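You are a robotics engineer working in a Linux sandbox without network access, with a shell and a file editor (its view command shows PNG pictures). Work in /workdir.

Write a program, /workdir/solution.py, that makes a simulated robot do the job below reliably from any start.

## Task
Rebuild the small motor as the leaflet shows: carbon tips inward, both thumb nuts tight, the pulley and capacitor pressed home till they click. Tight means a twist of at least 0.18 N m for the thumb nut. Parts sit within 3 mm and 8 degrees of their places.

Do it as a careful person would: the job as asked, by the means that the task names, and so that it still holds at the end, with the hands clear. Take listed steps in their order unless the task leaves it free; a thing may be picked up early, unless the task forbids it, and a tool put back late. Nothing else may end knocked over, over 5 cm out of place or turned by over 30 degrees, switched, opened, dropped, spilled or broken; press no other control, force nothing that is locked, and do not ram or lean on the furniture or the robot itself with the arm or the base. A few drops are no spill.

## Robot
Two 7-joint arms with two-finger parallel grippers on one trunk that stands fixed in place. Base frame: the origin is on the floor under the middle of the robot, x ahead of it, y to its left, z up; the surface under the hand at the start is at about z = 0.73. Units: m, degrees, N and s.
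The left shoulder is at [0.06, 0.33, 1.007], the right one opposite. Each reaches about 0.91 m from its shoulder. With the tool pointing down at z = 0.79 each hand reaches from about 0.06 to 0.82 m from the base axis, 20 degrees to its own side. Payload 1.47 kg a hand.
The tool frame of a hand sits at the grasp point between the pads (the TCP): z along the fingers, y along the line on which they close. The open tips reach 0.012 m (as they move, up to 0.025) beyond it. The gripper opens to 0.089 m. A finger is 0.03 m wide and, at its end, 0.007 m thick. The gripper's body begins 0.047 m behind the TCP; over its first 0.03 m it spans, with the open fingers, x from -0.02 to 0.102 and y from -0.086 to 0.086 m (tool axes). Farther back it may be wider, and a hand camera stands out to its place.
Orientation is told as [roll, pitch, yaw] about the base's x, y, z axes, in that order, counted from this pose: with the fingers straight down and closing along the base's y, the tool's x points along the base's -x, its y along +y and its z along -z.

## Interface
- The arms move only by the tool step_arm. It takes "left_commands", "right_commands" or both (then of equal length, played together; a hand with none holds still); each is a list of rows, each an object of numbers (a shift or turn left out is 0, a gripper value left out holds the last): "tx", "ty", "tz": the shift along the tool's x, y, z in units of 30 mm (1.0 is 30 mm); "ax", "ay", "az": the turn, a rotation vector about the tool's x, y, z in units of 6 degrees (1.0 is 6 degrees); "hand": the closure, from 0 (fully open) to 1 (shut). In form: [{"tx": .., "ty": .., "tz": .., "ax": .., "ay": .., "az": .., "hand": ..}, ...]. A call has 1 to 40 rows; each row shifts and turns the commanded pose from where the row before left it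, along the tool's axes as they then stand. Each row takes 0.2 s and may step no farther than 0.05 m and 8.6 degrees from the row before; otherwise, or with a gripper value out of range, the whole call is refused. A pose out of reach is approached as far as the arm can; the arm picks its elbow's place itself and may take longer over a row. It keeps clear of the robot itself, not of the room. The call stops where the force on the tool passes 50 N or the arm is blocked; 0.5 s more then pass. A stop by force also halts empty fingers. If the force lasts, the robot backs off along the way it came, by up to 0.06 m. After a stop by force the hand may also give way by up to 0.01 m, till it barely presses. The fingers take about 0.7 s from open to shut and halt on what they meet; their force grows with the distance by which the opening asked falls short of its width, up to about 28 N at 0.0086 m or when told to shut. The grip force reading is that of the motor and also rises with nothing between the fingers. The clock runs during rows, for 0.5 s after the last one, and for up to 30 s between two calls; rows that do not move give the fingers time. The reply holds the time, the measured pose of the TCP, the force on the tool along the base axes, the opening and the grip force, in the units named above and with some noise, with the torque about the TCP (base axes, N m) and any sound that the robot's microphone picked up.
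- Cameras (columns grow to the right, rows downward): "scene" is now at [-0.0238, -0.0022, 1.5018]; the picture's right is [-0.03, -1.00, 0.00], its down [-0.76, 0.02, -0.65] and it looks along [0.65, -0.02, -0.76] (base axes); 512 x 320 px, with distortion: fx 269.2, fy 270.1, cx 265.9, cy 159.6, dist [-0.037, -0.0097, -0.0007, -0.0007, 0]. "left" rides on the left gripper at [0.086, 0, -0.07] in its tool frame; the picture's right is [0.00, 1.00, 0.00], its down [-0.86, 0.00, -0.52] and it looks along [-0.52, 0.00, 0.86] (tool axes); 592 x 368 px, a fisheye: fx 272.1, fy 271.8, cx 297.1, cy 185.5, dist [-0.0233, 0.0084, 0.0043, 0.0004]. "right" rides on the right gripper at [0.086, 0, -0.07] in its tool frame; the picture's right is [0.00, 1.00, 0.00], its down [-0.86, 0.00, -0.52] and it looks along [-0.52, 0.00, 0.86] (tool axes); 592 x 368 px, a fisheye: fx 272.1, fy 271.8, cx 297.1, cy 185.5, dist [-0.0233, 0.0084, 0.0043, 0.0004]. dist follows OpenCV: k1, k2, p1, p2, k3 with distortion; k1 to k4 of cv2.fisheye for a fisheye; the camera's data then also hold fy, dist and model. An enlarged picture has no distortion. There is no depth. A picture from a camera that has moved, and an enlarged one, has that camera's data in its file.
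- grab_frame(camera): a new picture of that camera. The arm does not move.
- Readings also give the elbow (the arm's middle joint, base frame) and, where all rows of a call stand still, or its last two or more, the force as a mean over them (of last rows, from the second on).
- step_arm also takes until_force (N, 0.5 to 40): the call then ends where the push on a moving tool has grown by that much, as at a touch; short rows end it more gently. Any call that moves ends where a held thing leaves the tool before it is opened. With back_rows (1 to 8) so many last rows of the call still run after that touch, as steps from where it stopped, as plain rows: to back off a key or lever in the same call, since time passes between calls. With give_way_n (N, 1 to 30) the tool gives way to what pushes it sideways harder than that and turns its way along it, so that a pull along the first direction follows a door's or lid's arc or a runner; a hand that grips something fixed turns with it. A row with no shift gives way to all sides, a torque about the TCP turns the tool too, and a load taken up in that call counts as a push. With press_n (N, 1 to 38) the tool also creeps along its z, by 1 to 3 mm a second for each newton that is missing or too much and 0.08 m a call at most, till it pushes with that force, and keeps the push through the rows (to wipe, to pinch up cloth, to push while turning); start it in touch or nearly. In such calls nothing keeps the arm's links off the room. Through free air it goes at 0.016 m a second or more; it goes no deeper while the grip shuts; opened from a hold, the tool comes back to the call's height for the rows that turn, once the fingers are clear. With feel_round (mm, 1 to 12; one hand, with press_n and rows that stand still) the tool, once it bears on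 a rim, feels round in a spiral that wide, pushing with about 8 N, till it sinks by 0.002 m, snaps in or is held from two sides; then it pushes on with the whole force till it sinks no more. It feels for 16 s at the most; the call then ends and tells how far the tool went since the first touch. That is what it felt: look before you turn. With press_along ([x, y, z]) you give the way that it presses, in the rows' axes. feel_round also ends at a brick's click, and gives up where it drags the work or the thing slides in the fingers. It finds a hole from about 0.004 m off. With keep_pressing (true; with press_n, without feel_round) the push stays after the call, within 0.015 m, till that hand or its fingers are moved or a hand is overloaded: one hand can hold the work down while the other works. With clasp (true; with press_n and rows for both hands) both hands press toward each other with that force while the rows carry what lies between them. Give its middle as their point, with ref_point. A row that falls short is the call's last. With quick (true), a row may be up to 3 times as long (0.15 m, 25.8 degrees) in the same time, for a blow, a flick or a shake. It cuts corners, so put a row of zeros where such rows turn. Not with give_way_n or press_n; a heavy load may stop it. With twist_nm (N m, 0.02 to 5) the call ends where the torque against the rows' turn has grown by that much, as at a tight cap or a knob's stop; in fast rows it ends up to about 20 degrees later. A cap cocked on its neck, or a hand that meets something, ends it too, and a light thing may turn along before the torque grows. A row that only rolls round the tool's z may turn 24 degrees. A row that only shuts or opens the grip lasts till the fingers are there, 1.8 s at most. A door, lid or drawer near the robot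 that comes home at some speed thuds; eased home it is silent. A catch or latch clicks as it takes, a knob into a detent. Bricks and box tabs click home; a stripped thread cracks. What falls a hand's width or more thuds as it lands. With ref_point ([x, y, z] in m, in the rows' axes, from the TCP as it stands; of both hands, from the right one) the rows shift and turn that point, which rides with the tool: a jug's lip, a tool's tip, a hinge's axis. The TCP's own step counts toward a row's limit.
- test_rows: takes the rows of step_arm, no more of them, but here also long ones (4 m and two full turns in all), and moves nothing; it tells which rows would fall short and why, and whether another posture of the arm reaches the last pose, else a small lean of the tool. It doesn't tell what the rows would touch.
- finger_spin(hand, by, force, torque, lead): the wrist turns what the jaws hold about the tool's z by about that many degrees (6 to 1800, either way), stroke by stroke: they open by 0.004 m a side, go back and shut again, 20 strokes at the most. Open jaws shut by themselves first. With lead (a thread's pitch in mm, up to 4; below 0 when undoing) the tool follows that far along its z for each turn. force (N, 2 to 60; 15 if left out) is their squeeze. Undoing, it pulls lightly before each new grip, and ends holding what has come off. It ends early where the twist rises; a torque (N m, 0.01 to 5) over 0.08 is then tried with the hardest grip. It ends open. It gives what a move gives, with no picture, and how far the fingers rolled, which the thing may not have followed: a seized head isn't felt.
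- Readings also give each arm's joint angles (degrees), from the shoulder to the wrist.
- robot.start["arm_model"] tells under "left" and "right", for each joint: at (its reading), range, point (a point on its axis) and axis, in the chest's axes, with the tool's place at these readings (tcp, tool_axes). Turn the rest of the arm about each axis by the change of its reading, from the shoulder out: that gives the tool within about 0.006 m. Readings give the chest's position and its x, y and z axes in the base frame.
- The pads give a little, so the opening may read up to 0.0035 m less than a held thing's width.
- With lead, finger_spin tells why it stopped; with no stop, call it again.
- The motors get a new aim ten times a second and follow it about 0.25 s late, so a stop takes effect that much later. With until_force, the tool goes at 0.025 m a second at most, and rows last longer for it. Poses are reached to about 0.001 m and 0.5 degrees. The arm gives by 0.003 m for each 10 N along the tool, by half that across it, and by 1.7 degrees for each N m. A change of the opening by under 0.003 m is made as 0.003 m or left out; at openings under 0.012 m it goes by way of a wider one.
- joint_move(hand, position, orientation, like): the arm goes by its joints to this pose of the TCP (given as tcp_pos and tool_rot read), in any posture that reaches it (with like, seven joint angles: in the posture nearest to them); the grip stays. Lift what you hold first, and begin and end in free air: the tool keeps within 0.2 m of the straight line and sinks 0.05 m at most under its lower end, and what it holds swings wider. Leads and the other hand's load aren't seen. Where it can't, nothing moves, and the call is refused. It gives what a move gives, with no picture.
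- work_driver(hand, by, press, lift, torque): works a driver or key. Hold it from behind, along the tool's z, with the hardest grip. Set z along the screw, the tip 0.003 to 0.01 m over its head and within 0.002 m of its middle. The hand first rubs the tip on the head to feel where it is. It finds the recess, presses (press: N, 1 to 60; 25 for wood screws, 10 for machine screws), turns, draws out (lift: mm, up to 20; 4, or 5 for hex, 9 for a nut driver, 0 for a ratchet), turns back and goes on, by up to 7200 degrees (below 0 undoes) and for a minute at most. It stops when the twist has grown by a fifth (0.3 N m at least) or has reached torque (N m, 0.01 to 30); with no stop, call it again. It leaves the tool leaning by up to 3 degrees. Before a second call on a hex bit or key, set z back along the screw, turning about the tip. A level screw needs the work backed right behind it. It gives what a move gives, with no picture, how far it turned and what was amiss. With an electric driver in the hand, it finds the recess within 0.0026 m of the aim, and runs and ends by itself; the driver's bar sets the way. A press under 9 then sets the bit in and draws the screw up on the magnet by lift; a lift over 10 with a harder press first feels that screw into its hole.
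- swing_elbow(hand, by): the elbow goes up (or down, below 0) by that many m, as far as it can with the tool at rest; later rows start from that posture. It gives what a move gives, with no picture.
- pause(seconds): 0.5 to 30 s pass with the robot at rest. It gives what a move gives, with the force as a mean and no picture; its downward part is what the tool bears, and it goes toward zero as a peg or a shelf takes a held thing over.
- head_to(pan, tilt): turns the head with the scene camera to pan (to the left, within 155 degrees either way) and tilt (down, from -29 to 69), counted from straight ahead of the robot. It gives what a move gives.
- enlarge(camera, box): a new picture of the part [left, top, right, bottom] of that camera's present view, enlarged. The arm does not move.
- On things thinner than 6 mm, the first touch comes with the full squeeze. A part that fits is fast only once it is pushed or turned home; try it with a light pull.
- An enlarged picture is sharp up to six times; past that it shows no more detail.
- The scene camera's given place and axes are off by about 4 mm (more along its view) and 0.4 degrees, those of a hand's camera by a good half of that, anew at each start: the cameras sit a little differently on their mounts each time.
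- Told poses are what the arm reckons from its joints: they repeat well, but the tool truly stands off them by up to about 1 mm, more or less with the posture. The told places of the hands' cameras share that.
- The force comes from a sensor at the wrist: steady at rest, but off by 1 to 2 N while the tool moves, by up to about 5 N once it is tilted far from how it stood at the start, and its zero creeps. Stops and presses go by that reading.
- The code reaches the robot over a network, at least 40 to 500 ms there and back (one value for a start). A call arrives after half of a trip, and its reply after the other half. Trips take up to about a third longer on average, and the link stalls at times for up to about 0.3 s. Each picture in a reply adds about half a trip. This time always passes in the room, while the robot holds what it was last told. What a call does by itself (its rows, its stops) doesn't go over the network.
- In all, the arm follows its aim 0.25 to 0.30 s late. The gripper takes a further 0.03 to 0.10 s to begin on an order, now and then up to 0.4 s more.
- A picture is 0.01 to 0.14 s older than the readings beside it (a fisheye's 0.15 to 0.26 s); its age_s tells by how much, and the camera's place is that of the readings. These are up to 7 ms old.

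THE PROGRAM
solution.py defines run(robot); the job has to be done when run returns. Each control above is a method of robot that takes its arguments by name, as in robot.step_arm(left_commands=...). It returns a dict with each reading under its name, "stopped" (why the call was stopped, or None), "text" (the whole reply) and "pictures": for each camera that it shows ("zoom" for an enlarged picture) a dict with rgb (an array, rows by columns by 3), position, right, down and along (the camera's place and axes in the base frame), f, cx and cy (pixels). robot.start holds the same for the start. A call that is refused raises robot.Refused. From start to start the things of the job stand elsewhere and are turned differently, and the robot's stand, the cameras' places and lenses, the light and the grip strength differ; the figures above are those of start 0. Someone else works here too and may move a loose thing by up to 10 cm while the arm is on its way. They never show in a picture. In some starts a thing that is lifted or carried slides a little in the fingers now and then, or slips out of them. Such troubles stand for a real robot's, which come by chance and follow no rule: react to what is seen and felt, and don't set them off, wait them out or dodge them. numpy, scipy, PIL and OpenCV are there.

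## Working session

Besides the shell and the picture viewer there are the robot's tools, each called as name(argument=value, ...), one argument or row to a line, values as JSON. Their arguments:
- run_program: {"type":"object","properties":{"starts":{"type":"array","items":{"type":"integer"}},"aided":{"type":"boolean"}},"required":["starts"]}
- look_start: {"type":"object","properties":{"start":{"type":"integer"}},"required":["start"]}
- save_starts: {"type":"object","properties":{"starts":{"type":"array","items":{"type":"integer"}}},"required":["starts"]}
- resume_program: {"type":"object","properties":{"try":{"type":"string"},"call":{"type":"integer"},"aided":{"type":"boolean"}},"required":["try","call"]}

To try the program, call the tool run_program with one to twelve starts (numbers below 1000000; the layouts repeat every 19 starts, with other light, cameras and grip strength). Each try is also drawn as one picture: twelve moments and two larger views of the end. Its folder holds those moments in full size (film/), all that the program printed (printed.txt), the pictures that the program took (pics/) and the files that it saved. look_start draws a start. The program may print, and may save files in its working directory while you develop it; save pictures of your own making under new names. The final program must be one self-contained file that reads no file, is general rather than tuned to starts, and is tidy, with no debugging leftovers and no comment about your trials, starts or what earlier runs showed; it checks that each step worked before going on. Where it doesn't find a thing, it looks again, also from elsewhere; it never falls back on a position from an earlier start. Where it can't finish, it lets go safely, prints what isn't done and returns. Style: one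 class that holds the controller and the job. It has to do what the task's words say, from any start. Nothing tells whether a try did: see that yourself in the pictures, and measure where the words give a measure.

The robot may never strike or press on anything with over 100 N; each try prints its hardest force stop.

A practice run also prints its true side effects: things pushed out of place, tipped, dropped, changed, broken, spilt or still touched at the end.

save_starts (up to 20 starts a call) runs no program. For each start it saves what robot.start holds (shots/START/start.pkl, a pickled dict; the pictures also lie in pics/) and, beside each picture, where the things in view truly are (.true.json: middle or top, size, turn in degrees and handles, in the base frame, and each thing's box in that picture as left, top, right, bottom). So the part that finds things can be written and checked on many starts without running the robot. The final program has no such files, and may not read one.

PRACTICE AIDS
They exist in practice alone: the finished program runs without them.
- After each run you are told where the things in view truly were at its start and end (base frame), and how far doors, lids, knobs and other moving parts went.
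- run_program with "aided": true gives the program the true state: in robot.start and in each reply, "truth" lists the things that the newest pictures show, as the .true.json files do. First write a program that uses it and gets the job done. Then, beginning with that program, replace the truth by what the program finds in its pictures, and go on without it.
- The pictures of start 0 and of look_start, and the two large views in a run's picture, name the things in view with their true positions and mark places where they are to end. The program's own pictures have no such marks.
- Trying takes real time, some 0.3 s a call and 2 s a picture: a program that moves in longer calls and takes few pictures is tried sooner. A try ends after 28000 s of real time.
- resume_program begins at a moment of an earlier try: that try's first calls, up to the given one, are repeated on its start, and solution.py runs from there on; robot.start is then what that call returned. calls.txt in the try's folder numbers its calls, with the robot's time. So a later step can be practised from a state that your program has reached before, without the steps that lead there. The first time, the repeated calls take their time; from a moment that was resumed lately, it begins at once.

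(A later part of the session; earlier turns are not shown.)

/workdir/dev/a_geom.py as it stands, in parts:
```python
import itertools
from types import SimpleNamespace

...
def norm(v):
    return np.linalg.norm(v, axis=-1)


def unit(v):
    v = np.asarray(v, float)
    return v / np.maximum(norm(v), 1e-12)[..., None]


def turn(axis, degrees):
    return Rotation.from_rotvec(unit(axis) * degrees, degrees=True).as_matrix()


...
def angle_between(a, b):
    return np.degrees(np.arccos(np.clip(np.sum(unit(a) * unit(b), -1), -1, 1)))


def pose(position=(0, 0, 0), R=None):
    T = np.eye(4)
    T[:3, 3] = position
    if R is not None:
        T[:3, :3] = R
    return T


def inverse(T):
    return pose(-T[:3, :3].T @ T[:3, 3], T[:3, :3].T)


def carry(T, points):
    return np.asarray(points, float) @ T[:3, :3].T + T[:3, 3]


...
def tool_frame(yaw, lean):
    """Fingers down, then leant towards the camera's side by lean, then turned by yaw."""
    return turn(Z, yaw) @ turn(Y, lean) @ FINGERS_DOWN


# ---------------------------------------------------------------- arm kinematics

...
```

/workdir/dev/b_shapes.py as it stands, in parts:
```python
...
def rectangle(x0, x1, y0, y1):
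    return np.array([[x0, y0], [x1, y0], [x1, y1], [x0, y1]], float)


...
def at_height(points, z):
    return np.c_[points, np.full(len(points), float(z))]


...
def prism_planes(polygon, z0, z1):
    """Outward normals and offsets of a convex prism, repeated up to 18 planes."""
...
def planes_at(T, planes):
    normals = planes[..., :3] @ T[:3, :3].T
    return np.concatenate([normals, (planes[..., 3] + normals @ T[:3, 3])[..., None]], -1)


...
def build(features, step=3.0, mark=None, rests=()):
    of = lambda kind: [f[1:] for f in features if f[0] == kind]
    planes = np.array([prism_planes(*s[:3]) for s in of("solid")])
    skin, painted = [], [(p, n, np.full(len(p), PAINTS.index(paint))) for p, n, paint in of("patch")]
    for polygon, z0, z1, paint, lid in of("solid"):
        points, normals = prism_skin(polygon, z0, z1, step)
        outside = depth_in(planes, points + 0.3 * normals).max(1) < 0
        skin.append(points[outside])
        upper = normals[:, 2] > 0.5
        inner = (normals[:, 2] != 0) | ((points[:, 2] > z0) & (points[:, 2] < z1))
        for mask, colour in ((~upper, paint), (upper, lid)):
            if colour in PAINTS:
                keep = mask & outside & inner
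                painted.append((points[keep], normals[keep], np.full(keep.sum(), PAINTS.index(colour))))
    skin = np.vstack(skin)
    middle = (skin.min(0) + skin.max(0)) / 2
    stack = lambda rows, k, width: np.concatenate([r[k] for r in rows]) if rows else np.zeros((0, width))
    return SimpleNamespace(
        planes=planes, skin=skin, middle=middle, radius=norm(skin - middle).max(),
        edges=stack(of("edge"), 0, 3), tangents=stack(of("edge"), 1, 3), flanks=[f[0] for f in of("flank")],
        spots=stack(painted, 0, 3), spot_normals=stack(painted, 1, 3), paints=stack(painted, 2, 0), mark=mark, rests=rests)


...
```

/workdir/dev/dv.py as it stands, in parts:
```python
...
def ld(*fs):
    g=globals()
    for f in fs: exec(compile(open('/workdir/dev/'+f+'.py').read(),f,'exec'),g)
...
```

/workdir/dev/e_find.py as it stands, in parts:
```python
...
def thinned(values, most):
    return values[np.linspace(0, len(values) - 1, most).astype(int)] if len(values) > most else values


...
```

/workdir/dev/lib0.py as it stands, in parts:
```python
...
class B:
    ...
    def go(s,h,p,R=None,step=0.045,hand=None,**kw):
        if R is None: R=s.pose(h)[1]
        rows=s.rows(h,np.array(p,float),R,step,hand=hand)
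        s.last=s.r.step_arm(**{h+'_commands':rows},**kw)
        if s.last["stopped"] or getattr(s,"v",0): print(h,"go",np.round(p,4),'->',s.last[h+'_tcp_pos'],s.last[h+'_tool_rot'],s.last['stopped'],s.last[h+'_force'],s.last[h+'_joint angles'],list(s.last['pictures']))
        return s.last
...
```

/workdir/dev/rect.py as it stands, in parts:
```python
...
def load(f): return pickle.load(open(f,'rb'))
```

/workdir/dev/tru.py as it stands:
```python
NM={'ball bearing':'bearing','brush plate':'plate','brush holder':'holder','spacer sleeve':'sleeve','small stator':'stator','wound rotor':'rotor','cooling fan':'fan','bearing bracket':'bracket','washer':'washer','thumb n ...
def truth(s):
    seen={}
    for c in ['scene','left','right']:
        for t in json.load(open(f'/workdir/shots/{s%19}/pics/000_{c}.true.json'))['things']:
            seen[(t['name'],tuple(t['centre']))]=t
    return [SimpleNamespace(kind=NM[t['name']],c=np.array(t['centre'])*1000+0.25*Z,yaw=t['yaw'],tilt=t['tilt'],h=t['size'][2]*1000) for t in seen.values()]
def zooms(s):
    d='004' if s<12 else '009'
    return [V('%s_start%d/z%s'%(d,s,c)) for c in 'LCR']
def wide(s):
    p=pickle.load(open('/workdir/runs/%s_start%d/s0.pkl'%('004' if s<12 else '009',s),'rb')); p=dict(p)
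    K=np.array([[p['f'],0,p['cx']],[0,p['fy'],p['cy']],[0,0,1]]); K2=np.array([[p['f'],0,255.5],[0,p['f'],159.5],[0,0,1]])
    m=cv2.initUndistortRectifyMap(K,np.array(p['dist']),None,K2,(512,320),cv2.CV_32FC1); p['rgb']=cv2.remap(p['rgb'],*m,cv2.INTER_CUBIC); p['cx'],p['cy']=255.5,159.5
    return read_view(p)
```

```bash
cd /workdir
python3 - <<'E'
import pickle,numpy as np
s=pickle.load(open('shots/0/start.pkl','rb'))
for h in ('left','right'):
    m=s['arm_model'][h]
    for k,v in m.items(): print(h,k,np.round(v,3).tolist())
for n in (1,2,3,7):
    s=pickle.load(open(f'shots/{n}/start.pkl','rb')); print(s['left_joint angles'],s['right_joint angles'],s['left_tcp_pos'],s['right_tcp_pos'],s['chest position'])
print([k for k in s]); print(s['text'][:1500])
E
ls runs; head -c 3000 runs/003_start0/printed.txt; head -20 runs/009_start0/calls.txt | cut -c1-250
```

```text
left at [40.21, -10.53, -12.8, 118.97, -2.43, 71.31, -151.63]
left range [[-175.0, 175.0], [-116.0, 118.0], [-175.0, 175.0], [-3.0, 181.0], [-175.0, 175.0], [-95.0, 178.0], [-175.0, 175.0]]
left point [[0.06, 0.33, 0.0], [0.06, 0.33, 0.0], [0.019, 0.365, 0.288], [0.065, 0.341, 0.297], [0.374, 0.178, 0.261], [0.374, 0.178, 0.261], [0.441, 0.142, 0.164]]
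left axis [[0.0, 0.0, -1.0], [0.646, 0.764, 0.0], [0.14, -0.118, -0.983], [0.463, 0.885, -0.04], [-0.833, 0.45, 0.32], [0.476, 0.88, -0.0], [0.0, 0.0, 1.0]]
002_start1
003_start0
004_start0
004_start1
004_start10
004_start11
004_start2
004_start3
004_start4
004_start5
004_start6
004_start7
004_start8
004_start9
005_start0
006_start0
007_start0
008_start0
009_start0
009_start12
009_start13
009_start14
009_start15
009_start16
009_start17
009_start18
009_start7
['Refused', '_answer', '_n', 'start']
left go [0.4  0.42 1.05] -> [0.4002, 0.4199, 1.0489] [-0.2, 0.0, -0.1] None [-0.6, -0.6, -0.2] [34.8, -33.6, -38.1, 126.6, -20.0, 81.5, -175.4] []
t: 2.1
left_tcp_pos: [0.4002, 0.4199, 1.0489]
left_tool_rot: [-0.2, 0.0, -0.1]
left_force: [-0.6, -0.6, -0.2]
left_torque: [0.08, -0.1, 0.0]
left_grip_width: 0.0888
left_grasp_force: 0.1
left_joint angles: [34.8, -33.6, -38.1, 126.6, -20.0, 81.5, -175.4]
left_elbow: [-0.0258, 0.4291, 1.2739]
right_tcp_pos: [0.4027, -0.2293, 1.0815]
right_tool_rot: [0.0, -0.2, -0.1]
right_force: [0.0, -0.1, 0.1]
right_torque: [0.0, 0.0, 0.0]
right_grip_width: 0.0888
right_grasp_force: 0.1
right_joint angles: [77.8, -37.2, -43.6, 119.8, -24.7, 88.9, -138.8]
right_elbow: [0.064, -0.4809, 1.2641]
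left joints allow a turn about the tool's z of: [50.0, -360.0]
chest position: [0.0001, -0.0001, 1.0071]
chest axes: [[1.0, 0.0, -0.0001], [0.0, 1.0, 0.0001], [0.0001, -0.0001, 1.0]]
head pan, tilt: [-1.7, 49.6]
dict_keys(['stopped', 'text', 't', 'left_tcp_pos', 'left_tool_rot', 'left_force', 'left_torque', 'left_grip_width', 'left_grasp_force', 'left_joint angles', 'left_elbow', 'right_tcp_pos', 'right_tool_rot', 'right_force', 'right_torque', 'right_grip_width', 'right_grasp_force', 'right_joint angles', 'right_elbow', "left joints allow a turn about the tool's z of", 'chest position', 'chest axes', 'head pan, tilt', 'truth', 'pictures'])
right go [ 0.4  -0.42  1.05] -> [0.3995, -0.4194, 1.0505] [0.2, -0.2, -0.1] None [0.1, 0.4, 0.3] [63.8, -53.4, -51.0, 124.2, -38.6, 94.5, -156.3] []
taken
3.16 times; it has an f, cx and cy of its own {'position': array([-0.0238, -0.0023,  1.5018]), 'right': array([-0.0294, -0.9996,  0.    ]), 'down': array([-0.7611,  0.0224, -0.6483]), 'along': array([ 0.648 , -0.019 , -0.7614]), 'f': 851.1, 'cx': 322.9, 'cy': 397.6, 'age_s': 0.025} (320, 512, 3)
left go [0.62 0.05 0.95] -> [0.6198, 0.0503, 0.9518] [0.2, -29.8, 0.3] None [-0.3, -0.2, 0.4] [54.0, 16.9, -26.5, 110.5, -15.1, 29.2, -137.9] []
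1 1.7 s step_arm
2 4.2 s step_arm
3 5.2 s step_arm
4 5.4 s enlarge
5 8.7 s step_arm
6 9.8 s step_arm
7 10.0 s enlarge
8 11.1 s step_arm
9 14.2 s step_arm
10 16.0 s step_arm
11 16.2 s enlarge
12 20.7 s step_arm
13 21.6 s step_arm
14 21.9 s enlarge
15 23.0 s step_arm
16 24.3 s step_arm
17 25.3 s step_arm
18 25.5 s enlarge
19 27.0 s step_arm
20 28.4 s step_armTraceback (most recent call last):
  File "<stdin>", line 5, in <module>
    return _wrapfunc(a, 'round', decimals=decimals, out=out)
    return _wrapit(obj, method, *args, **kwds)
    result = getattr(arr, method)(*args, **kwds)
numpy._core._exceptions._UFuncOutputCastingError: Cannot cast ufunc 'multiply' output from dtype('float64') to dtype('bool') with casting rule 'same_kind'
```

```bash
cd /workdir; python3 - <<'E'
import pickle,numpy as np
s=pickle.load(open('shots/0/start.pkl','rb'))
for h in ('left','right'):
    m=s['arm_model'][h]; print({k:v for k,v in m.items() if k not in('range','point','axis','at')})
for n in (1,2,3,7):
    s=pickle.load(open(f'shots/{n}/start.pkl','rb')); print(s['left_joint angles'],s['right_joint angles'],s['left_tcp_pos'],s['right_tcp_pos'],s['chest position'])
E
grep -h " go " runs/00[3-9]*/printed.txt | sed -E 's/ go \[[^]]*\] ->//; s/None \[[^]]*\]//' | awk 'NR%3==0' | head -30
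```

```text
{'slides': [False, False, False, False, False, False, False], 'tcp': [0.4407, 0.1415, 0.0143], 'tool_axes': [[-1.0, 0.0004, 0.0], [0.0004, 1.0, -0.0005], [0.0, -0.0005, -1.0]]}
{'slides': [False, False, False, False, False, False, False], 'tcp': [0.4027, -0.2288, 0.0747], 'tool_axes': [[-1.0, 0.0015, -0.0035], [0.0015, 1.0, 0.0003], [0.0035, 0.0003, -1.0]]}
[4.7, 6.2, 23.7, 106.3, -2.7, 68.0, -150.7] [78.2, -36.4, -46.6, 126.4, -25.9, 81.4, -138.0] [0.5079, 0.0985, 0.9902] [0.4069, -0.2209, 1.0353] [0.0, 0.0, 1.0067]
[38.9, -18.1, -15.2, 122.9, -4.8, 74.6, -154.3] [84.5, -25.4, -50.2, 117.8, -19.7, 79.6, -139.1] [0.4228, 0.188, 1.0379] [0.4306, -0.1698, 1.05] [0.0, 0.0, 1.0069]
[21.0, 3.5, 14.6, 110.4, -1.0, 66.2, -144.0] [73.9, -44.2, -40.7, 123.7, -27.2, 92.3, -138.9] [0.4606, 0.0468, 0.9826] [0.3812, -0.2629, 1.0811] [-0.0001, -0.0001, 1.007]
[78.1, -19.9, -47.9, 124.4, -15.6, 70.0, -142.6] [22.6, -1.0, 3.8, 113.1, 0.1, 67.9, -153.6] [0.4329, 0.1626, 1.0002] [0.4804, -0.1211, 0.9972] [0.0001, 0.0001, 1.007]
left [0.6198, 0.0503, 0.9518] [0.2, -29.8, 0.3]  [54.0, 16.9, -26.5, 110.5, -15.1, 29.2, -137.9] []
```

```bash
cd /workdir/dev; python3 - <<'E'
s=open('a_geom.py').read()
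s=s[:s.index('# ---------------------------------------------------------------- arm kinematics')].rstrip()+'\n'
s=s.replace("import itertools\n","import functools\nimport itertools\n")
open('a_geom.py','w').write(s)
s=open('b_shapes.py').read()
s=s.replace('''        planes=planes, skin=skin,''','''        planes=planes, corners=[np.vstack([at_height(s[0], s[1]), at_height(s[0], s[2])]) for s in of("solid")], skin=skin,''')
open('b_shapes.py','w').write(s)
E
cat > f_plan.py <<'E'
# ---------------------------------------------------------------- the gripper and what it must clear

WIDEST = 88.9
CAMERA = pose((86, 0, -70), np.array([[0, -0.856, -0.517], [1, 0, 0], [0, -0.517, 0.856]]))
SLACK = 4.5                 # between a pad and the part as the open fingers pass it
MARGINS = (1.5, 4, 9, 45)   # by how much the layers of a height map are widened


def fingertip(width):
    """How far the tips reach beyond the TCP at this opening."""
    return np.sqrt(55 ** 2 - (width / 2 - 9) ** 2) - 29.9


def gripper_boxes(width):
    """Boxes (x0, x1, y0, y1, z0, z1) round the fingers, their links, the body, the camera and the wrist."""
    y, tip = width / 2, fingertip(width)
    finger = [(-16, 16, y, y + 7, tip - 40, tip), (-10, 10, y, y + 13, tip - 40, tip - 8),
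              (-14, 14, y + 2, y + 19, tip - 52, tip - 38), (-8, 8, y + 8, y + 33, tip - 68, tip - 48),
              (-9, 9, y + 24, min(y + 57, 93), -76, tip - 56), (-14, 14, min(14, y + 4), max(26, y + 17), -76, tip - 44)]
    body = [(-23, 29, -53, 53, -70, -46), (-30, 34, -53, 53, -95, -70), (-39, 39, -53, 53, -160, -95),
            (-58, -33, -18, 18, -122, -82), (74, 109, -15, 15, -101, -64), (30, 90, -7, 7, -128, -87), (-52, 52, -52, 52, -280, -160)]
    return np.array(finger + [(x0, x1, -y1, -y0, z0, z1) for x0, x1, y0, y1, z0, z1 in finger] + body)


@functools.cache
def gripper_points(width):
    """Points on those faces of the gripper that can look downward."""
    boxes, points = gripper_boxes(width), []
    for box in boxes:
        step = 4 if box[5] > 0 else 7 if box[5] > -100 else 13
        axes = [np.linspace(a, b, int((b - a) / step + 0.99) + 1) for a, b in box.reshape(3, 2)]
        grid = np.array(list(itertools.product(*axes)))
        points.append(grid[(grid[:, 2] == box[5]) | (grid[:, 0] == box[0]) | (grid[:, 0] == box[1])])
    points = np.vstack(points)
    return points[box_depth(boxes, points) < 0.1].astype(np.float32)


def box_depth(boxes, points):
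    """How deep each point lies in the boxes."""
    return np.minimum(points[:, None] - boxes[:, 0::2], boxes[:, 1::2] - points[:, None]).min(2).max(1)


def finger_planes(tool, width):
    boxes = gripper_boxes(width)[:13]
    return planes_at(tool, np.array([prism_planes(rectangle(*box[:4]), *box[4:]) for box in boxes]))


def height_map(things, middle, half, floor=TABLE, margins=MARGINS, cell=1.0):
    """The heights of the things, seen from above round the middle, in one layer for each margin."""
    size = int(2 * half / cell)
    origin = np.asarray(middle[:2]) - half
    heights = np.full((size, size), floor, np.float32)
    for thing in things:
        for planes, corners in zip(planes_at(thing.T, thing.shape.planes), thing.shape.corners):
            spread = (carry(thing.T, corners)[:, :2] - origin) / cell
            (i0, j0), (i1, j1) = (np.clip(bound, 0, size).astype(int) for bound in (spread.min(0), spread.max(0) + 1))
            xs, ys = origin[0] + cell * (np.arange(i0, i1) + 0.5), origin[1] + cell * (np.arange(j0, j1) + 0.5)
            rising = np.where(np.abs(planes[:, 2]) < 1e-4, 1e-4, planes[:, 2])
            bounds = (planes[:, 3] - xs[:, None, None] * planes[:, 0] - ys[:, None] * planes[:, 1]) / rising
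            top, bottom = bounds[..., rising > 0].min(2), bounds[..., rising < 0].max(2)
            heights[i0:i1, j0:j1] = np.maximum(heights[i0:i1, j0:j1], np.where(top > bottom, top, floor))
    layers = []
    for margin in margins:
        offsets = cell * np.arange(-int(margin / cell), int(margin / cell) + 1)
        round_off = np.hypot(offsets[:, None], offsets) <= (margin if margin < 20 else np.inf)
        layers.append(cv2.dilate(heights, round_off.astype(np.uint8)).ravel())
    return SimpleNamespace(origin=origin.astype(np.float32), size=size, cell=cell, layers=np.array(layers))


def height_at(ground, points, layers=0):
    cells = np.clip((points[..., :2] - ground.origin) / np.float32(ground.cell), 0, ground.size - 1).astype(np.int32)
    return np.take(ground.layers[layers], cells[..., 0] * ground.size + cells[..., 1], -1)


def sunk(ground, tools, points, layers=0):
    """How far the tool would have to rise, at each of these poses, for its points to clear the ground."""
    tools = np.asarray(tools, np.float32)
    world = points @ tools[:, :3, :3].transpose(0, 2, 1) + tools[:, None, :3, 3]
    return (height_at(ground, world, layers) - world[..., 2]).max(-1)


# ---------------------------------------------------------------- the arm's reach

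LONGEST = 645               # from the shoulder to the wrist joint


def posture(shoulder, tools):
    """For tool poses: the wrist joint's place, its distance from the shoulder, and the roll of the last joint."""
    along = tools[..., :3, 2]
    flange = tools[..., :3, 3] - 247 * along
    outward = unit((flange - shoulder) * (1, 1, 0))
    ahead = unit(np.cross(along, np.cross(outward, Z)))
    wrist = flange - 76 * ahead
    roll = np.arctan2(np.sum(np.cross(tools[..., :3, 0], ahead) * along, -1), np.sum(ahead * tools[..., :3, 0], -1))
    return wrist, norm(wrist - shoulder), np.degrees(roll)


def strain(shoulder, tools, rise=0.0):
    """How awkward these poses are for the arm, which must also get this much higher; infinite if out of reach."""
    wrist, stretch, roll = posture(shoulder, tools)
    stretch = np.maximum(stretch, norm(wrist + rise * Z - shoulder))
    cost = np.maximum(stretch - 590, 0) / 25 + np.maximum(300 - stretch, 0) / 25 + 0.8 * (roll / 150) ** 2
    return np.where((stretch < LONGEST) & (stretch > 220) & (np.abs(roll) < 158), cost, np.inf)


# ---------------------------------------------------------------- grasps

def grip(closing, width, low, high, cost=0.0):
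    """Two opposite faces, width apart; low and high are corners of the flat or line midway between them."""
    axes = [np.linspace(a, b, int(abs(b - a) / 1.5) + 1) for a, b in zip(low, high)]
    return SimpleNamespace(closing=np.array(closing, float), width=width, cost=cost, points=np.array(list(itertools.product(*axes))))


GRIPS = {
    "bearing": [grip(Y, 30, (0, 0, 0.5), (0, 0, 8.5))],
    "plate": [grip(X, 22, (0, s * 24, 0), (0, s * 45, 5)) for s in (1, -1)]
             + [grip(Y, 22, (s * 24, 0, 0), (s * 49, 0, 5), 1.5) for s in (1, -1)],
    "holder": [grip(X, 12, (0, -11.5, 0.5), (0, 11.5, 14.5)), grip(Y, 30.2, (-3.5, 3.1, 7), (3.5, 3.1, 12), 1.0),
               grip(Z, 16.5, (-5, -11, 8.25), (5, -5, 8.25), 1.0)],
    "sleeve": [grip(Y, 14, (0, 0, 1), (0, 0, 29))],
    "stator": [grip(Y, 58, (-23, 0, 11), (23, 0, 35)), grip(Z, 24, (30, -8, 23), (46, 8, 23), 4.0)],
    "rotor": [grip(Y, 10, (0, 0, 94), (0, 0, 140)), grip(Y, 39, (0, 0, 51), (0, 0, 75))],
    "fan": [grip(Y, 54, (0, 0, 0), (0, 0, 10))],
    "bracket": [grip(Y, 44, (-12, 0, 0), (12, 0, 8))] + [grip(turn(Z, a) @ X, 39.8, (0, 0, 8), (0, 0, 13), 1.0) for a in range(0, 180, 30)],
    "washer": [grip(Y, 20, (0, 0, 0), (0, 0, 2))],
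    "nut": [grip(Y, 25.6, (0, 0, 6), (0, 0, 15.5))],
    "capacitor": [grip(Y, 24, (0, 0, 1), (0, 0, 38.5))],
    "pulley": [grip(Y, 30, (0, 0, 5.5), (0, 0, 20))],
}
# After how many degrees about its axis a part is as good as before, and the height of those that are alike both ways up.
PERIODS = {"plate": 180, "holder": 360, "stator": 180, "bracket": 180}
REVERSIBLE = {"bearing": 9, "sleeve": 30, "stator": 46, "washer": 2}


def twins(kind, T, step=15):
    """All poses in which the part is the same as at T; of a round one, the first has its y level."""
    if kind not in PERIODS and norm(T[:2, 2]) > 0.05:
        level = unit(np.cross(Z, T[:3, 2]))
        T = pose(T[:3, 3], np.c_[np.cross(level, T[:3, 2]), level, T[:3, 2]])
    ways = [T] + ([T @ pose(REVERSIBLE[kind] * Z, turn(Y, 180))] if kind in REVERSIBLE else [])
    return np.array([way @ pose(R=turn(Z, a)) for way in ways for a in range(0, 360, PERIODS.get(kind, step))])


@functools.cache
def grasps(kind):
    """All sound ways to hold the part: the tool's pose in the part's frame, the opening, and a cost."""
    found = []
    for faces in GRIPS[kind]:
        tip, boxes = fingertip(faces.width), gripper_boxes(faces.width + 1.2)
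        middle, extent = faces.points.mean(0), norm(np.ptp(faces.points, axis=0))
        first = -Z if abs(faces.closing[2]) < 0.5 else X
        leans = range(-90, 91, 15) if kind in REVERSIBLE else range(-180, 180, 15)
        for side, lean in itertools.product((1, -1) if kind in PERIODS else (1,), leans):
            along = turn(faces.closing, lean) @ first
            R = np.c_[np.cross(side * faces.closing, along), side * faces.closing, along]
            flat = (faces.points - middle) @ R
            for offset, bite in itertools.product((0, -7, 7, -13, 13), (3.5, 4.5, 6, 7.5, 10, 14, 19, 26, 33)):
                x, behind = flat[:, 0] + offset, flat[:, 2].min() + bite - flat[:, 2]
                inward = np.minimum(15.5 - np.abs(x), np.minimum(behind - 1, 38 - behind))
                held = inward > 0
                if inward.max() < 2.4 or bite > np.ptp(flat[:, 2]) + 5:
                    continue
                span = norm(np.ptp(flat[held], axis=0))
                T = pose(middle + R @ (-offset, 0, flat[:, 2].min() + bite - tip), R)
                if span < min(0.3 * extent, 6) or box_depth(boxes, carry(inverse(T), SHAPES[kind].skin)).max() > 0:
                    continue
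                weak = 3 * max(0, 1 - inward.max() / 6) + 2.5 * max(0, 1 - span / min(extent, 22))
                found.append(SimpleNamespace(T=T, width=faces.width, cost=faces.cost + weak + 0.03 * abs(offset), centred=offset == 0))
    return found


def rate_poses(tools, width, slack, ground, own, drop=0.0):
    """Costs of tool poses for taking or leaving a part, and how far above its place the part must be let go."""
    lean, roll = np.degrees(np.arcsin(np.clip(tools[:, 2, :2], -1, 1))).T
    cost = 0.7 * (lean / 45) ** 2 + 0.6 * np.maximum(-lean / 45, 0) + (roll / 20) ** 2
    cost[(tools[:, 2, 2] > -0.2) | (np.abs(roll) > 42)] = np.inf
    lift, live = np.zeros(len(tools)), np.isfinite(cost)
    tips = np.array([(x, y * width / 2, fingertip(width)) for x in (-16, 16) for y in (-1, 1)], np.float32)
    live[live] = sunk(ground, tools[live], tips) < drop - 0.7
    opened = gripper_points(round(width + 2 * slack))
    live[live] = sunk(own, tools[live], opened) < 0
    depths = np.maximum(*(sunk(ground, tools[live], points, slice(0, 3)) for points in (opened, gripper_points(round(width)))))
    lift[live] = np.maximum(depths[0] + 0.7, 0)
    tight = np.clip(depths[1:] - lift[live], 0, 3) / 3
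    cost[live] += np.where(lift[live] <= drop, 0.3 * lift[live] + 1.6 * tight[0] + 0.5 * tight[1], np.inf)
    return np.where(live, cost, np.inf), lift


def rate_grasps(kind, T, holds, things, shoulders, drop=0.0, rise=40.0):
    """For each hand and each way to hold the part, the best tool pose with the part at T among the things."""
    shape = SHAPES[kind]
    middle = carry(T, shape.middle)
    ground = height_map(things, middle, 330)
    own = height_map([SimpleNamespace(shape=shape, T=T)], middle, shape.radius + 8, 0.0, (1.5,))
    tilted = 8 < angle_between(T[:3, 2], Z) % 90 < 82
    alike = twins(kind, T)
    best = {name: [SimpleNamespace(cost=np.inf)] * len(holds) for name in shoulders}
    for i, hold in enumerate(holds):
        tools = alike @ hold.T
        strains = {name: strain(shoulder, tools, rise) for name, shoulder in shoulders.items()}
        near = np.isfinite(np.min(list(strains.values()), 0))
        for slack in (SLACK, 10.0) if tilted else (SLACK,):
            costs, lifts = rate_poses(tools[near], hold.width, slack, ground, own, drop)
            for name, shoulder in shoulders.items():
                wrists = posture(shoulder, tools[near])[0]
                total = costs + strains[name][near] + np.where(height_at(ground, wrists, 3) < wrists[:, 2] - 60, 0.05 * slack, np.inf)
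                if len(total) and total.min() < best[name][i].cost:
                    k = total.argmin()
                    best[name][i] = SimpleNamespace(cost=total[k], tool=tools[near][k], part=alike[near][k], lift=lifts[k],
                                                    opening=min(hold.width + 2 * slack, WIDEST), hold=hold, hand=name)
    return best


def pair_up(takes, leaves):
    """Costs, takings and leavings with the same hand and hold, the best first."""
    pairs = [(a.cost + b.cost + a.hold.cost, a, b) for name in takes for a, b in zip(takes[name], leaves[name]) if a.cost + b.cost < np.inf]
    return sorted(pairs, key=lambda pair: pair[0])
E
cat > /tmp/p1.py <<'E'
exec(open('/workdir/dev/dv.py').read()); ld('a_geom','b_shapes','c_vision','d_parts','e_find','f_plan','tru')
SH=dict(left=np.array([60,330,1007.]),right=np.array([60,-330,1007.]))
print(posture(SH['left'],pose((440.8,141.2,1021.3),tool_frame(0,0))),posture(SH['left'],pose((620,50,951.8),tool_frame(0,-30))), posture(SH['left'],pose((775,200,780),tool_frame(180,0))),posture(SH['left'],pose((60+837,330,780),tool_frame(180,30))),posture(SH['left'],pose((60+598,330,780),tool_frame(180,-30))))
print(len(gripper_points(30)))
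for k in GRIPS:
    t0=time.time(); print(k,len(grasps(k)),round(time.time()-t0,1),end='; ')
print()
FX=pickle.load(open('/tmp/FX.pkl','rb'))
PL=[('bearing',(0,0,0),0,0),('plate',(0,0,16),0,3),('holder',(0,30.3,21),180,0),('holder',(0,-30.3,21),0,0),('sleeve',(-40,0,21),0,6),('sleeve',(40,0,21),0,6),('stator',(0,0,40),0,3),('rotor',(0,0,1),0,0),('sleeve',(-40,0,75),0,6),('sleeve',(40,0,75),0,6),('fan',(0,0,90),0,3),('bracket',(0,0,105),0,3),('washer',(-40,0,113),0,6),('washer',(40,0,113),0,6),('bearing',(0,0,110),0,7),('nut',(-40,0,115),0,0),('nut',(40,0,115),0,0),('capacitor',(56,-42,0),0,0),('pulley',(0,0,126),0,0)]
def desc(o):
    t=o.tool; return 'yaw%.0f lean%.0f c%.1f l%.1f'%(np.degrees(np.arctan2(t[1,1],t[0,1]))-90,np.degrees(np.arcsin(t[2,0])),o.cost,o.lift)
for s in map(int,sys.argv[1:]):
    th=[SimpleNamespace(kind=k,shape=SHAPES[k],T=T,loose=False) for k,(sc,T) in FX[s].items()]+[SimpleNamespace(kind=k,shape=SHAPES[k],T=T,loose=True) for sc,k,T in pickle.load(open('/tmp/acc%d.pkl'%s,'rb'))]
    B=FX[s]['base'][1]
    for k,p,yaw,drop in PL:
        c=[t for t in th if t.kind==k and t.loose]
        if not c: continue
        t=max(c,key=lambda t:t.T[1,3]); t0=time.time(); oth=[o for o in th if o is not t]; Q=B@pose(p,turn(Z,yaw))
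        a=rate_grasps(k,t.T,grasps(k),oth,SH); b=rate_grasps(k,Q,grasps(k),oth,SH,drop,135-p[2]); P=pair_up(a,b)
        print(s,k,t.T[:3,3].round(),'up%.1f'%t.T[2,2],len(P),*(['%.1f'%P[0][0],P[0][1].hand,'w',P[0][1].hold.width,'h%.1f'%P[0][1].hold.cost,P[0][1].hold.T[:3,3].round(),desc(P[0][1]),'|',desc(P[0][2])] if P else [sum(o.cost<99 for h in x for o in x[h]) for x in (a,b)]),round(time.time()-t0,1))
        t.T=Q;t.loose=False
E
export OMP_NUM_THREADS=1; python3 /tmp/p1.py 0
```

```text
(array([ 508.89051905,  107.44083509, 1268.3       ]), np.float64(565.0778441763126), np.float64(26.372136823544956)) (array([ 554.03594412,   13.09263607, 1198.92666756]), np.float64(617.5254141463154), np.float64(29.0533114733373)) (array([ 849.77411317,  186.4047067 , 1027.        ]), np.float64(802.9712062636428), np.float64(-169.69515353123398)) (array([ 839.31793069,  330.        , 1031.90827473]), np.float64(779.7158836662826), np.float64(180.0)) (array([847.31793069, 330.        , 955.90827473]), np.float64(788.9739465741635), np.float64(180.0))
2168
bearing 214 0.1; plate 2740 9.4; holder 4104 2.5; sleeve 264 0.1; stator 1096 3.3; rotor 714 1.3; fan 468 0.8; bracket 1588 10.8; washer 159 0.0; nut 438 0.2; capacitor 536 0.4; pulley 466 0.2; 
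0 bearing [523. 108. 730.] up1.0 0 20 0 0.6
0 plate [552. 324. 739.] up1.0 0 12 696 5.0
0 holder [625. 292. 739.] up1.0 3 8.6 left w 12 h3.3 [ 0. 22. 35.] yaw-254 lean60 c2.5 l0.0 | yaw-181 lean60 c2.8 l0.0 6.3
0 holder [462. 243. 739.] up1.0 15 3.3 left w 12 h0.6 [ 0. -7. 34.] yaw-26 lean29 c1.1 l0.0 | yaw-181 lean30 c1.6 l0.0 4.0
0 sleeve [659. 400. 737.] up-0.1 0 0 225 0.5
0 sleeve [475. 280. 738.] up1.0 107 3.7 left w 14 h0.2 [-6.  0. 31.] yaw5 lean-43 c1.5 l0.0 | yaw-16 lean-45 c2.0 l0.0 0.9
0 stator [736. 293. 731.] up1.0 0 86 430 1.7
0 rotor [ 745. -292.  730.] up1.0 140 3.0 right w 10 h0.0 [-11.   0. 128.] yaw2 lean-44 c1.5 l0.0 | yaw29 lean-45 c1.5 l0.0 1.8
0 sleeve [ 567. -148.  738.] up1.0 116 3.8 left w 14 h0.2 [-6.  0. 31.] yaw-39 lean-45 c1.5 l0.0 | yaw-31 lean-45 c2.0 l0.0 1.3
0 sleeve [ 480. -158.  739.] up1.0 146 2.8 right w 14 h0.4 [-3.  0. 34.] yaw20 lean-30 c1.0 l0.0 | yaw29 lean-30 c1.4 l0.0 1.4
0 fan [ 673. -348.  739.] up1.0 9 6.2 right w 54 h2.1 [ 1.  0. 29.] yaw-46 lean-31 c1.7 l0.0 | yaw59 lean-30 c2.4 l0.0 1.0
0 bracket [ 571. -306.  752.] up-1.0 0 40 264 1.6
0 washer [ 540. -246.  739.] up1.0 0 0 48 0.3
0 washer [ 539. -296.  739.] up1.0 0 0 48 0.3
0 bearing [ 527. -195.  739.] up1.0 3 7.9 right w 30 h3.1 [-1.  0. 32.] yaw-79 lean-25 c1.2 l0.0 | yaw29 lean-30 c3.5 l6.6 0.3
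0 nut [ 473. -233.  739.] up1.0 71 3.7 right w 25.6 h0.9 [ 6.  0. 35.] yaw-263 lean44 c1.0 l0.0 | yaw-121 lean45 c1.8 l0.0 0.9
0 nut [ 486. -292.  739.] up1.0 60 3.2 right w 25.6 h0.2 [-3.  0. 31.] yaw13 lean-25 c0.8 l0.0 | yaw59 lean-30 c2.2 l0.0 0.9
0 capacitor [729. 155. 751.] up0.1 0 0 166 0.8
0 pulley [ 461. -448.  745.] up-0.0 52 3.2 right w 30 h0.0 [-16.   0.  22.] yaw-267 lean31 c0.8 l0.0 | yaw74 lean-60 c2.3 l0.0 0.8
```

```bash
cd /workdir/dev; python3 - <<'E'
s=open('f_plan.py').read()
s=s.replace("ahead = unit(np.cross(along, np.cross(outward, Z)))","ahead = unit(np.cross(np.cross(outward, Z), along))")
i=s.index('def sunk('); j=s.index("# ---------------------------------------------------------------- the arm's reach")
s=s[:i]+'''def sunk(ground, tools, points, layers=0):
    """How far the tool would have to rise, at each of these poses, for its points to clear the ground."""
    depths = []
    for some in np.array_split(np.asarray(tools, np.float32), len(tools) // 100 + 1):
        x, y, z = some[:, :3, :3].transpose(1, 0, 2) @ points.T.astype(np.float32) + some[:, :3, 3].T[..., None]
        depths.append((height_at(ground, x, y, layers) - z).max(-1))
    return np.concatenate(depths, -1)


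'''+s[j:]
s=s.replace('''def height_at(ground, points, layers=0):
    cells = np.clip((points[..., :2] - ground.origin) / np.float32(ground.cell), 0, ground.size - 1).astype(np.int32)
    return np.take(ground.layers[layers], cells[..., 0] * ground.size + cells[..., 1], -1)''','''def height_at(ground, x, y, layers=0):
    i, j = (np.clip((u - start) / ground.cell, 0, ground.size - 1).astype(np.int32) for u, start in zip((x, y), ground.origin))
    return np.take(ground.layers[layers], i * ground.size + j, -1)''')
s=s.replace("step = 4 if box[5] > 0 else 7 if box[5] > -100 else 13","step = 4.5 if box[5] > 0 else 8 if box[5] > -100 else 15")
s=s.replace('''        tip, boxes = fingertip(faces.width), gripper_boxes(faces.width + 1.2)
''','''        tip, boxes, skin = fingertip(faces.width), gripper_boxes(faces.width + 1.2), SHAPES[kind].skin
        boxes, skin = boxes[[0, 2, 6, 8, 12]], skin[np.abs(skin @ faces.closing - faces.points[0] @ faces.closing) > faces.width / 2 + 0.6]
''') if False else s
s=s.replace('''            for offset, bite in itertools.product((0, -7, 7, -13, 13), (3.5, 4.5, 6, 7.5, 10, 14, 19, 26, 33)):''','''            offsets = (0, -10, 10) if lean % 90 == 0 or kind in PERIODS else (0, -7, 7, -13, 13)
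            for offset, bite in itertools.product(offsets, (3.5, 4.5, 6, 7.5, 10, 14, 20, 28)):''')
s=s.replace("box_depth(boxes, carry(inverse(T), SHAPES[kind].skin)).max() > 0:","box_depth(boxes, carry(inverse(T), skin)).max() > 0:").replace('''        tip, boxes = fingertip(faces.width), gripper_boxes(faces.width + 1.2)
''','''        tip, boxes = fingertip(faces.width), gripper_boxes(faces.width + 1.2)[[0, 2, 6, 8, 12]]
''').replace('''    found = []
    for faces in GRIPS[kind]:''','''    found, skin = [], thinned(SHAPES[kind].skin, 600)
    for faces in GRIPS[kind]:''')
i=s.index('def rate_grasps(')
s=s[:i]+'''def rate_grasps(kind, T, holds, things, shoulders, drop=0.0, rise=40.0):
    """For each hand and each way to hold the part, the best tool pose with the part at T among the things."""
    shape, alike = SHAPES[kind], twins(kind, T)
    middle = carry(T, shape.middle)
    ground = height_map(things, middle, 330)
    own = height_map([SimpleNamespace(shape=shape, T=T)], middle, shape.radius + 8, 0.0, (1.5,))
    tools = alike @ np.array([hold.T for hold in holds])[:, None]
    widths = np.array([hold.width for hold in holds])[:, None]
    strains = {}
    for name, shoulder in shoulders.items():
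        x, y, z = np.moveaxis(posture(shoulder, tools)[0], -1, 0)
        strains[name] = np.where(height_at(ground, x, y, 3) < z - 60, strain(shoulder, tools, rise), np.inf)
    near = np.isfinite(np.min(list(strains.values()), 0))
    costs, (lifts, slacks) = np.full(near.shape, np.inf), np.zeros((2, *near.shape))
    tilted = 8 < angle_between(T[:3, 2], Z) % 90 < 82
    for width, slack in itertools.product(np.unique(widths), (SLACK, 10.0) if tilted else (SLACK,)):
        chosen = near & (widths == width) & np.isinf(costs)
        costs[chosen], lifts[chosen] = rate_poses(tools[chosen], width, slack, ground, own, drop)
        slacks[chosen] = slack
    totals = {name: costs + 0.05 * slacks + strains[name] for name in shoulders}
    return {name: [SimpleNamespace(cost=total[i, k], tool=tools[i, k], part=alike[k], lift=lifts[i, k], hold=holds[i], hand=name,
                                   opening=min(holds[i].width + 2 * slacks[i, k], WIDEST))
                   for i, k in enumerate(total.argmin(1))] for name, total in totals.items()}


def pair_up(takes, leaves):
    """Costs, takings and leavings with the same hand and hold, the best first."""
    pairs = [(a.cost + b.cost + a.hold.cost, a, b) for name in takes for a, b in zip(takes[name], leaves[name])]
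    return sorted((pair for pair in pairs if pair[0] < np.inf), key=lambda pair: pair[0])
'''
open('f_plan.py','w').write(s)
E
export OMP_NUM_THREADS=1; python3 /tmp/p1.py 0
```

```text
(array([ 372.70948095,  174.95916491, 1268.3       ]), np.float64(436.00753436271134), np.float64(-153.62786317645504)) (array([ 438.96405588,   86.90736393, 1132.48988191]), np.float64(467.39222909884535), np.float64(-150.9466885266627)) (array([ 700.22588683,  213.5952933 , 1027.        ]), np.float64(651.0293710052645), np.float64(10.304846468766026)) (array([707.68206931, 330.        , 955.90827473]), np.float64(649.694102866379), np.float64(-6.076648503501691e-15)) (array([ 715.68206931,  330.        , 1031.90827473]), np.float64(656.1550107772022), np.float64(-6.076648503501691e-15))
1753
bearing 198 0.0; plate 1666 0.8; holder 2540 0.6; sleeve 231 0.0; stator 636 0.2; rotor 630 0.2; fan 440 0.1; bracket 1000 1.0; washer 145 0.0; nut 410 0.1; capacitor 458 0.1; pulley 412 0.1; 
0 bearing [523. 108. 730.] up1.0 0 29 0 0.2
0 plate [552. 324. 739.] up1.0 4 5.6 left w 22 h2.3 [ 0. 44. 26.] yaw-180 lean1 c2.3 l0.0 | yaw-1 lean-0 c1.0 l0.0 0.2
0 holder [625. 292. 739.] up1.0 18 2.9 left w 12 h0.8 [  0. -10.  32.] yaw-254 lean-0 c0.4 l0.0 | yaw-181 lean0 c1.7 l0.0 0.2
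0 holder [462. 243. 739.] up1.0 76 2.2 left w 12 h0.8 [  0. -10.  32.] yaw-206 lean1 c0.2 l0.0 | yaw-1 lean-0 c1.2 l0.0 0.2
0 sleeve [659. 400. 737.] up-0.1 4 7.5 left w 14 h2.5 [23.  0. 21.] yaw87 lean-12 c1.3 l0.0 | yaw74 lean75 c3.7 l1.4 0.3
0 sleeve [475. 280. 738.] up1.0 142 2.5 right w 14 h0.9 [12.  0. 35.] yaw-130 lean28 c0.5 l0.0 | yaw-151 lean30 c1.0 l0.0 0.5
0 stator [736. 293. 731.] up1.0 150 0.8 left w 58 h0.0 [ 6.  0. 47.] yaw-170 lean16 c0.3 l0.0 | yaw89 lean15 c0.5 l0.0 0.2
0 rotor [ 745. -292.  730.] up1.0 215 0.6 right w 10 h0.0 [  5.   0. 136.] yaw-178 lean14 c0.3 l0.0 | yaw-151 lean15 c0.3 l0.0 0.5
0 sleeve [ 567. -148.  738.] up1.0 230 1.5 left w 14 h0.4 [ 5.  0. 33.] yaw-219 lean15 c0.3 l0.0 | yaw-196 lean15 c0.8 l0.0 0.4
0 sleeve [ 480. -158.  739.] up1.0 240 1.4 right w 14 h0.4 [ 0.  0. 34.] yaw-145 lean0 c0.2 l0.0 | yaw-106 lean-0 c0.8 l0.0 0.5
0 fan [ 673. -348.  739.] up1.0 31 1.7 right w 54 h1.2 [ 0.  0. 25.] yaw-181 lean0 c0.2 l0.0 | yaw-121 lean-0 c0.3 l0.0 0.3
0 bracket [ 571. -306.  752.] up-1.0 0 24 692 0.2
0 washer [ 540. -246.  739.] up1.0 0 0 102 0.2
0 washer [ 539. -296.  739.] up1.0 0 0 102 0.2
0 bearing [ 527. -195.  739.] up1.0 18 4.8 right w 30 h2.8 [ 0.  0. 29.] yaw-229 lean-3 c0.5 l0.0 | yaw-136 lean-0 c1.6 l4.7 0.2
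0 nut [ 473. -233.  739.] up1.0 178 1.1 left w 25.6 h0.4 [ 5.  0. 30.] yaw-218 lean11 c0.3 l0.0 | yaw-241 lean15 c0.3 l0.0 0.4
0 nut [ 486. -292.  739.] up1.0 163 1.0 right w 25.6 h0.4 [ 0.  0. 30.] yaw-167 lean-5 c0.3 l0.0 | yaw-121 lean-0 c0.3 l0.0 0.4
0 capacitor [729. 155. 751.] up0.1 31 4.0 left w 24 h0.3 [20.  0. 32.] yaw-104 lean-10 c1.2 l0.0 | yaw-151 lean75 c2.5 l0.0 0.3
0 pulley [ 461. -448.  745.] up-0.0 59 2.8 right w 30 h0.0 [16.  0. 22.] yaw-87 lean-31 c1.2 l0.0 | yaw-106 lean60 c1.6 l0.0 0.3
```

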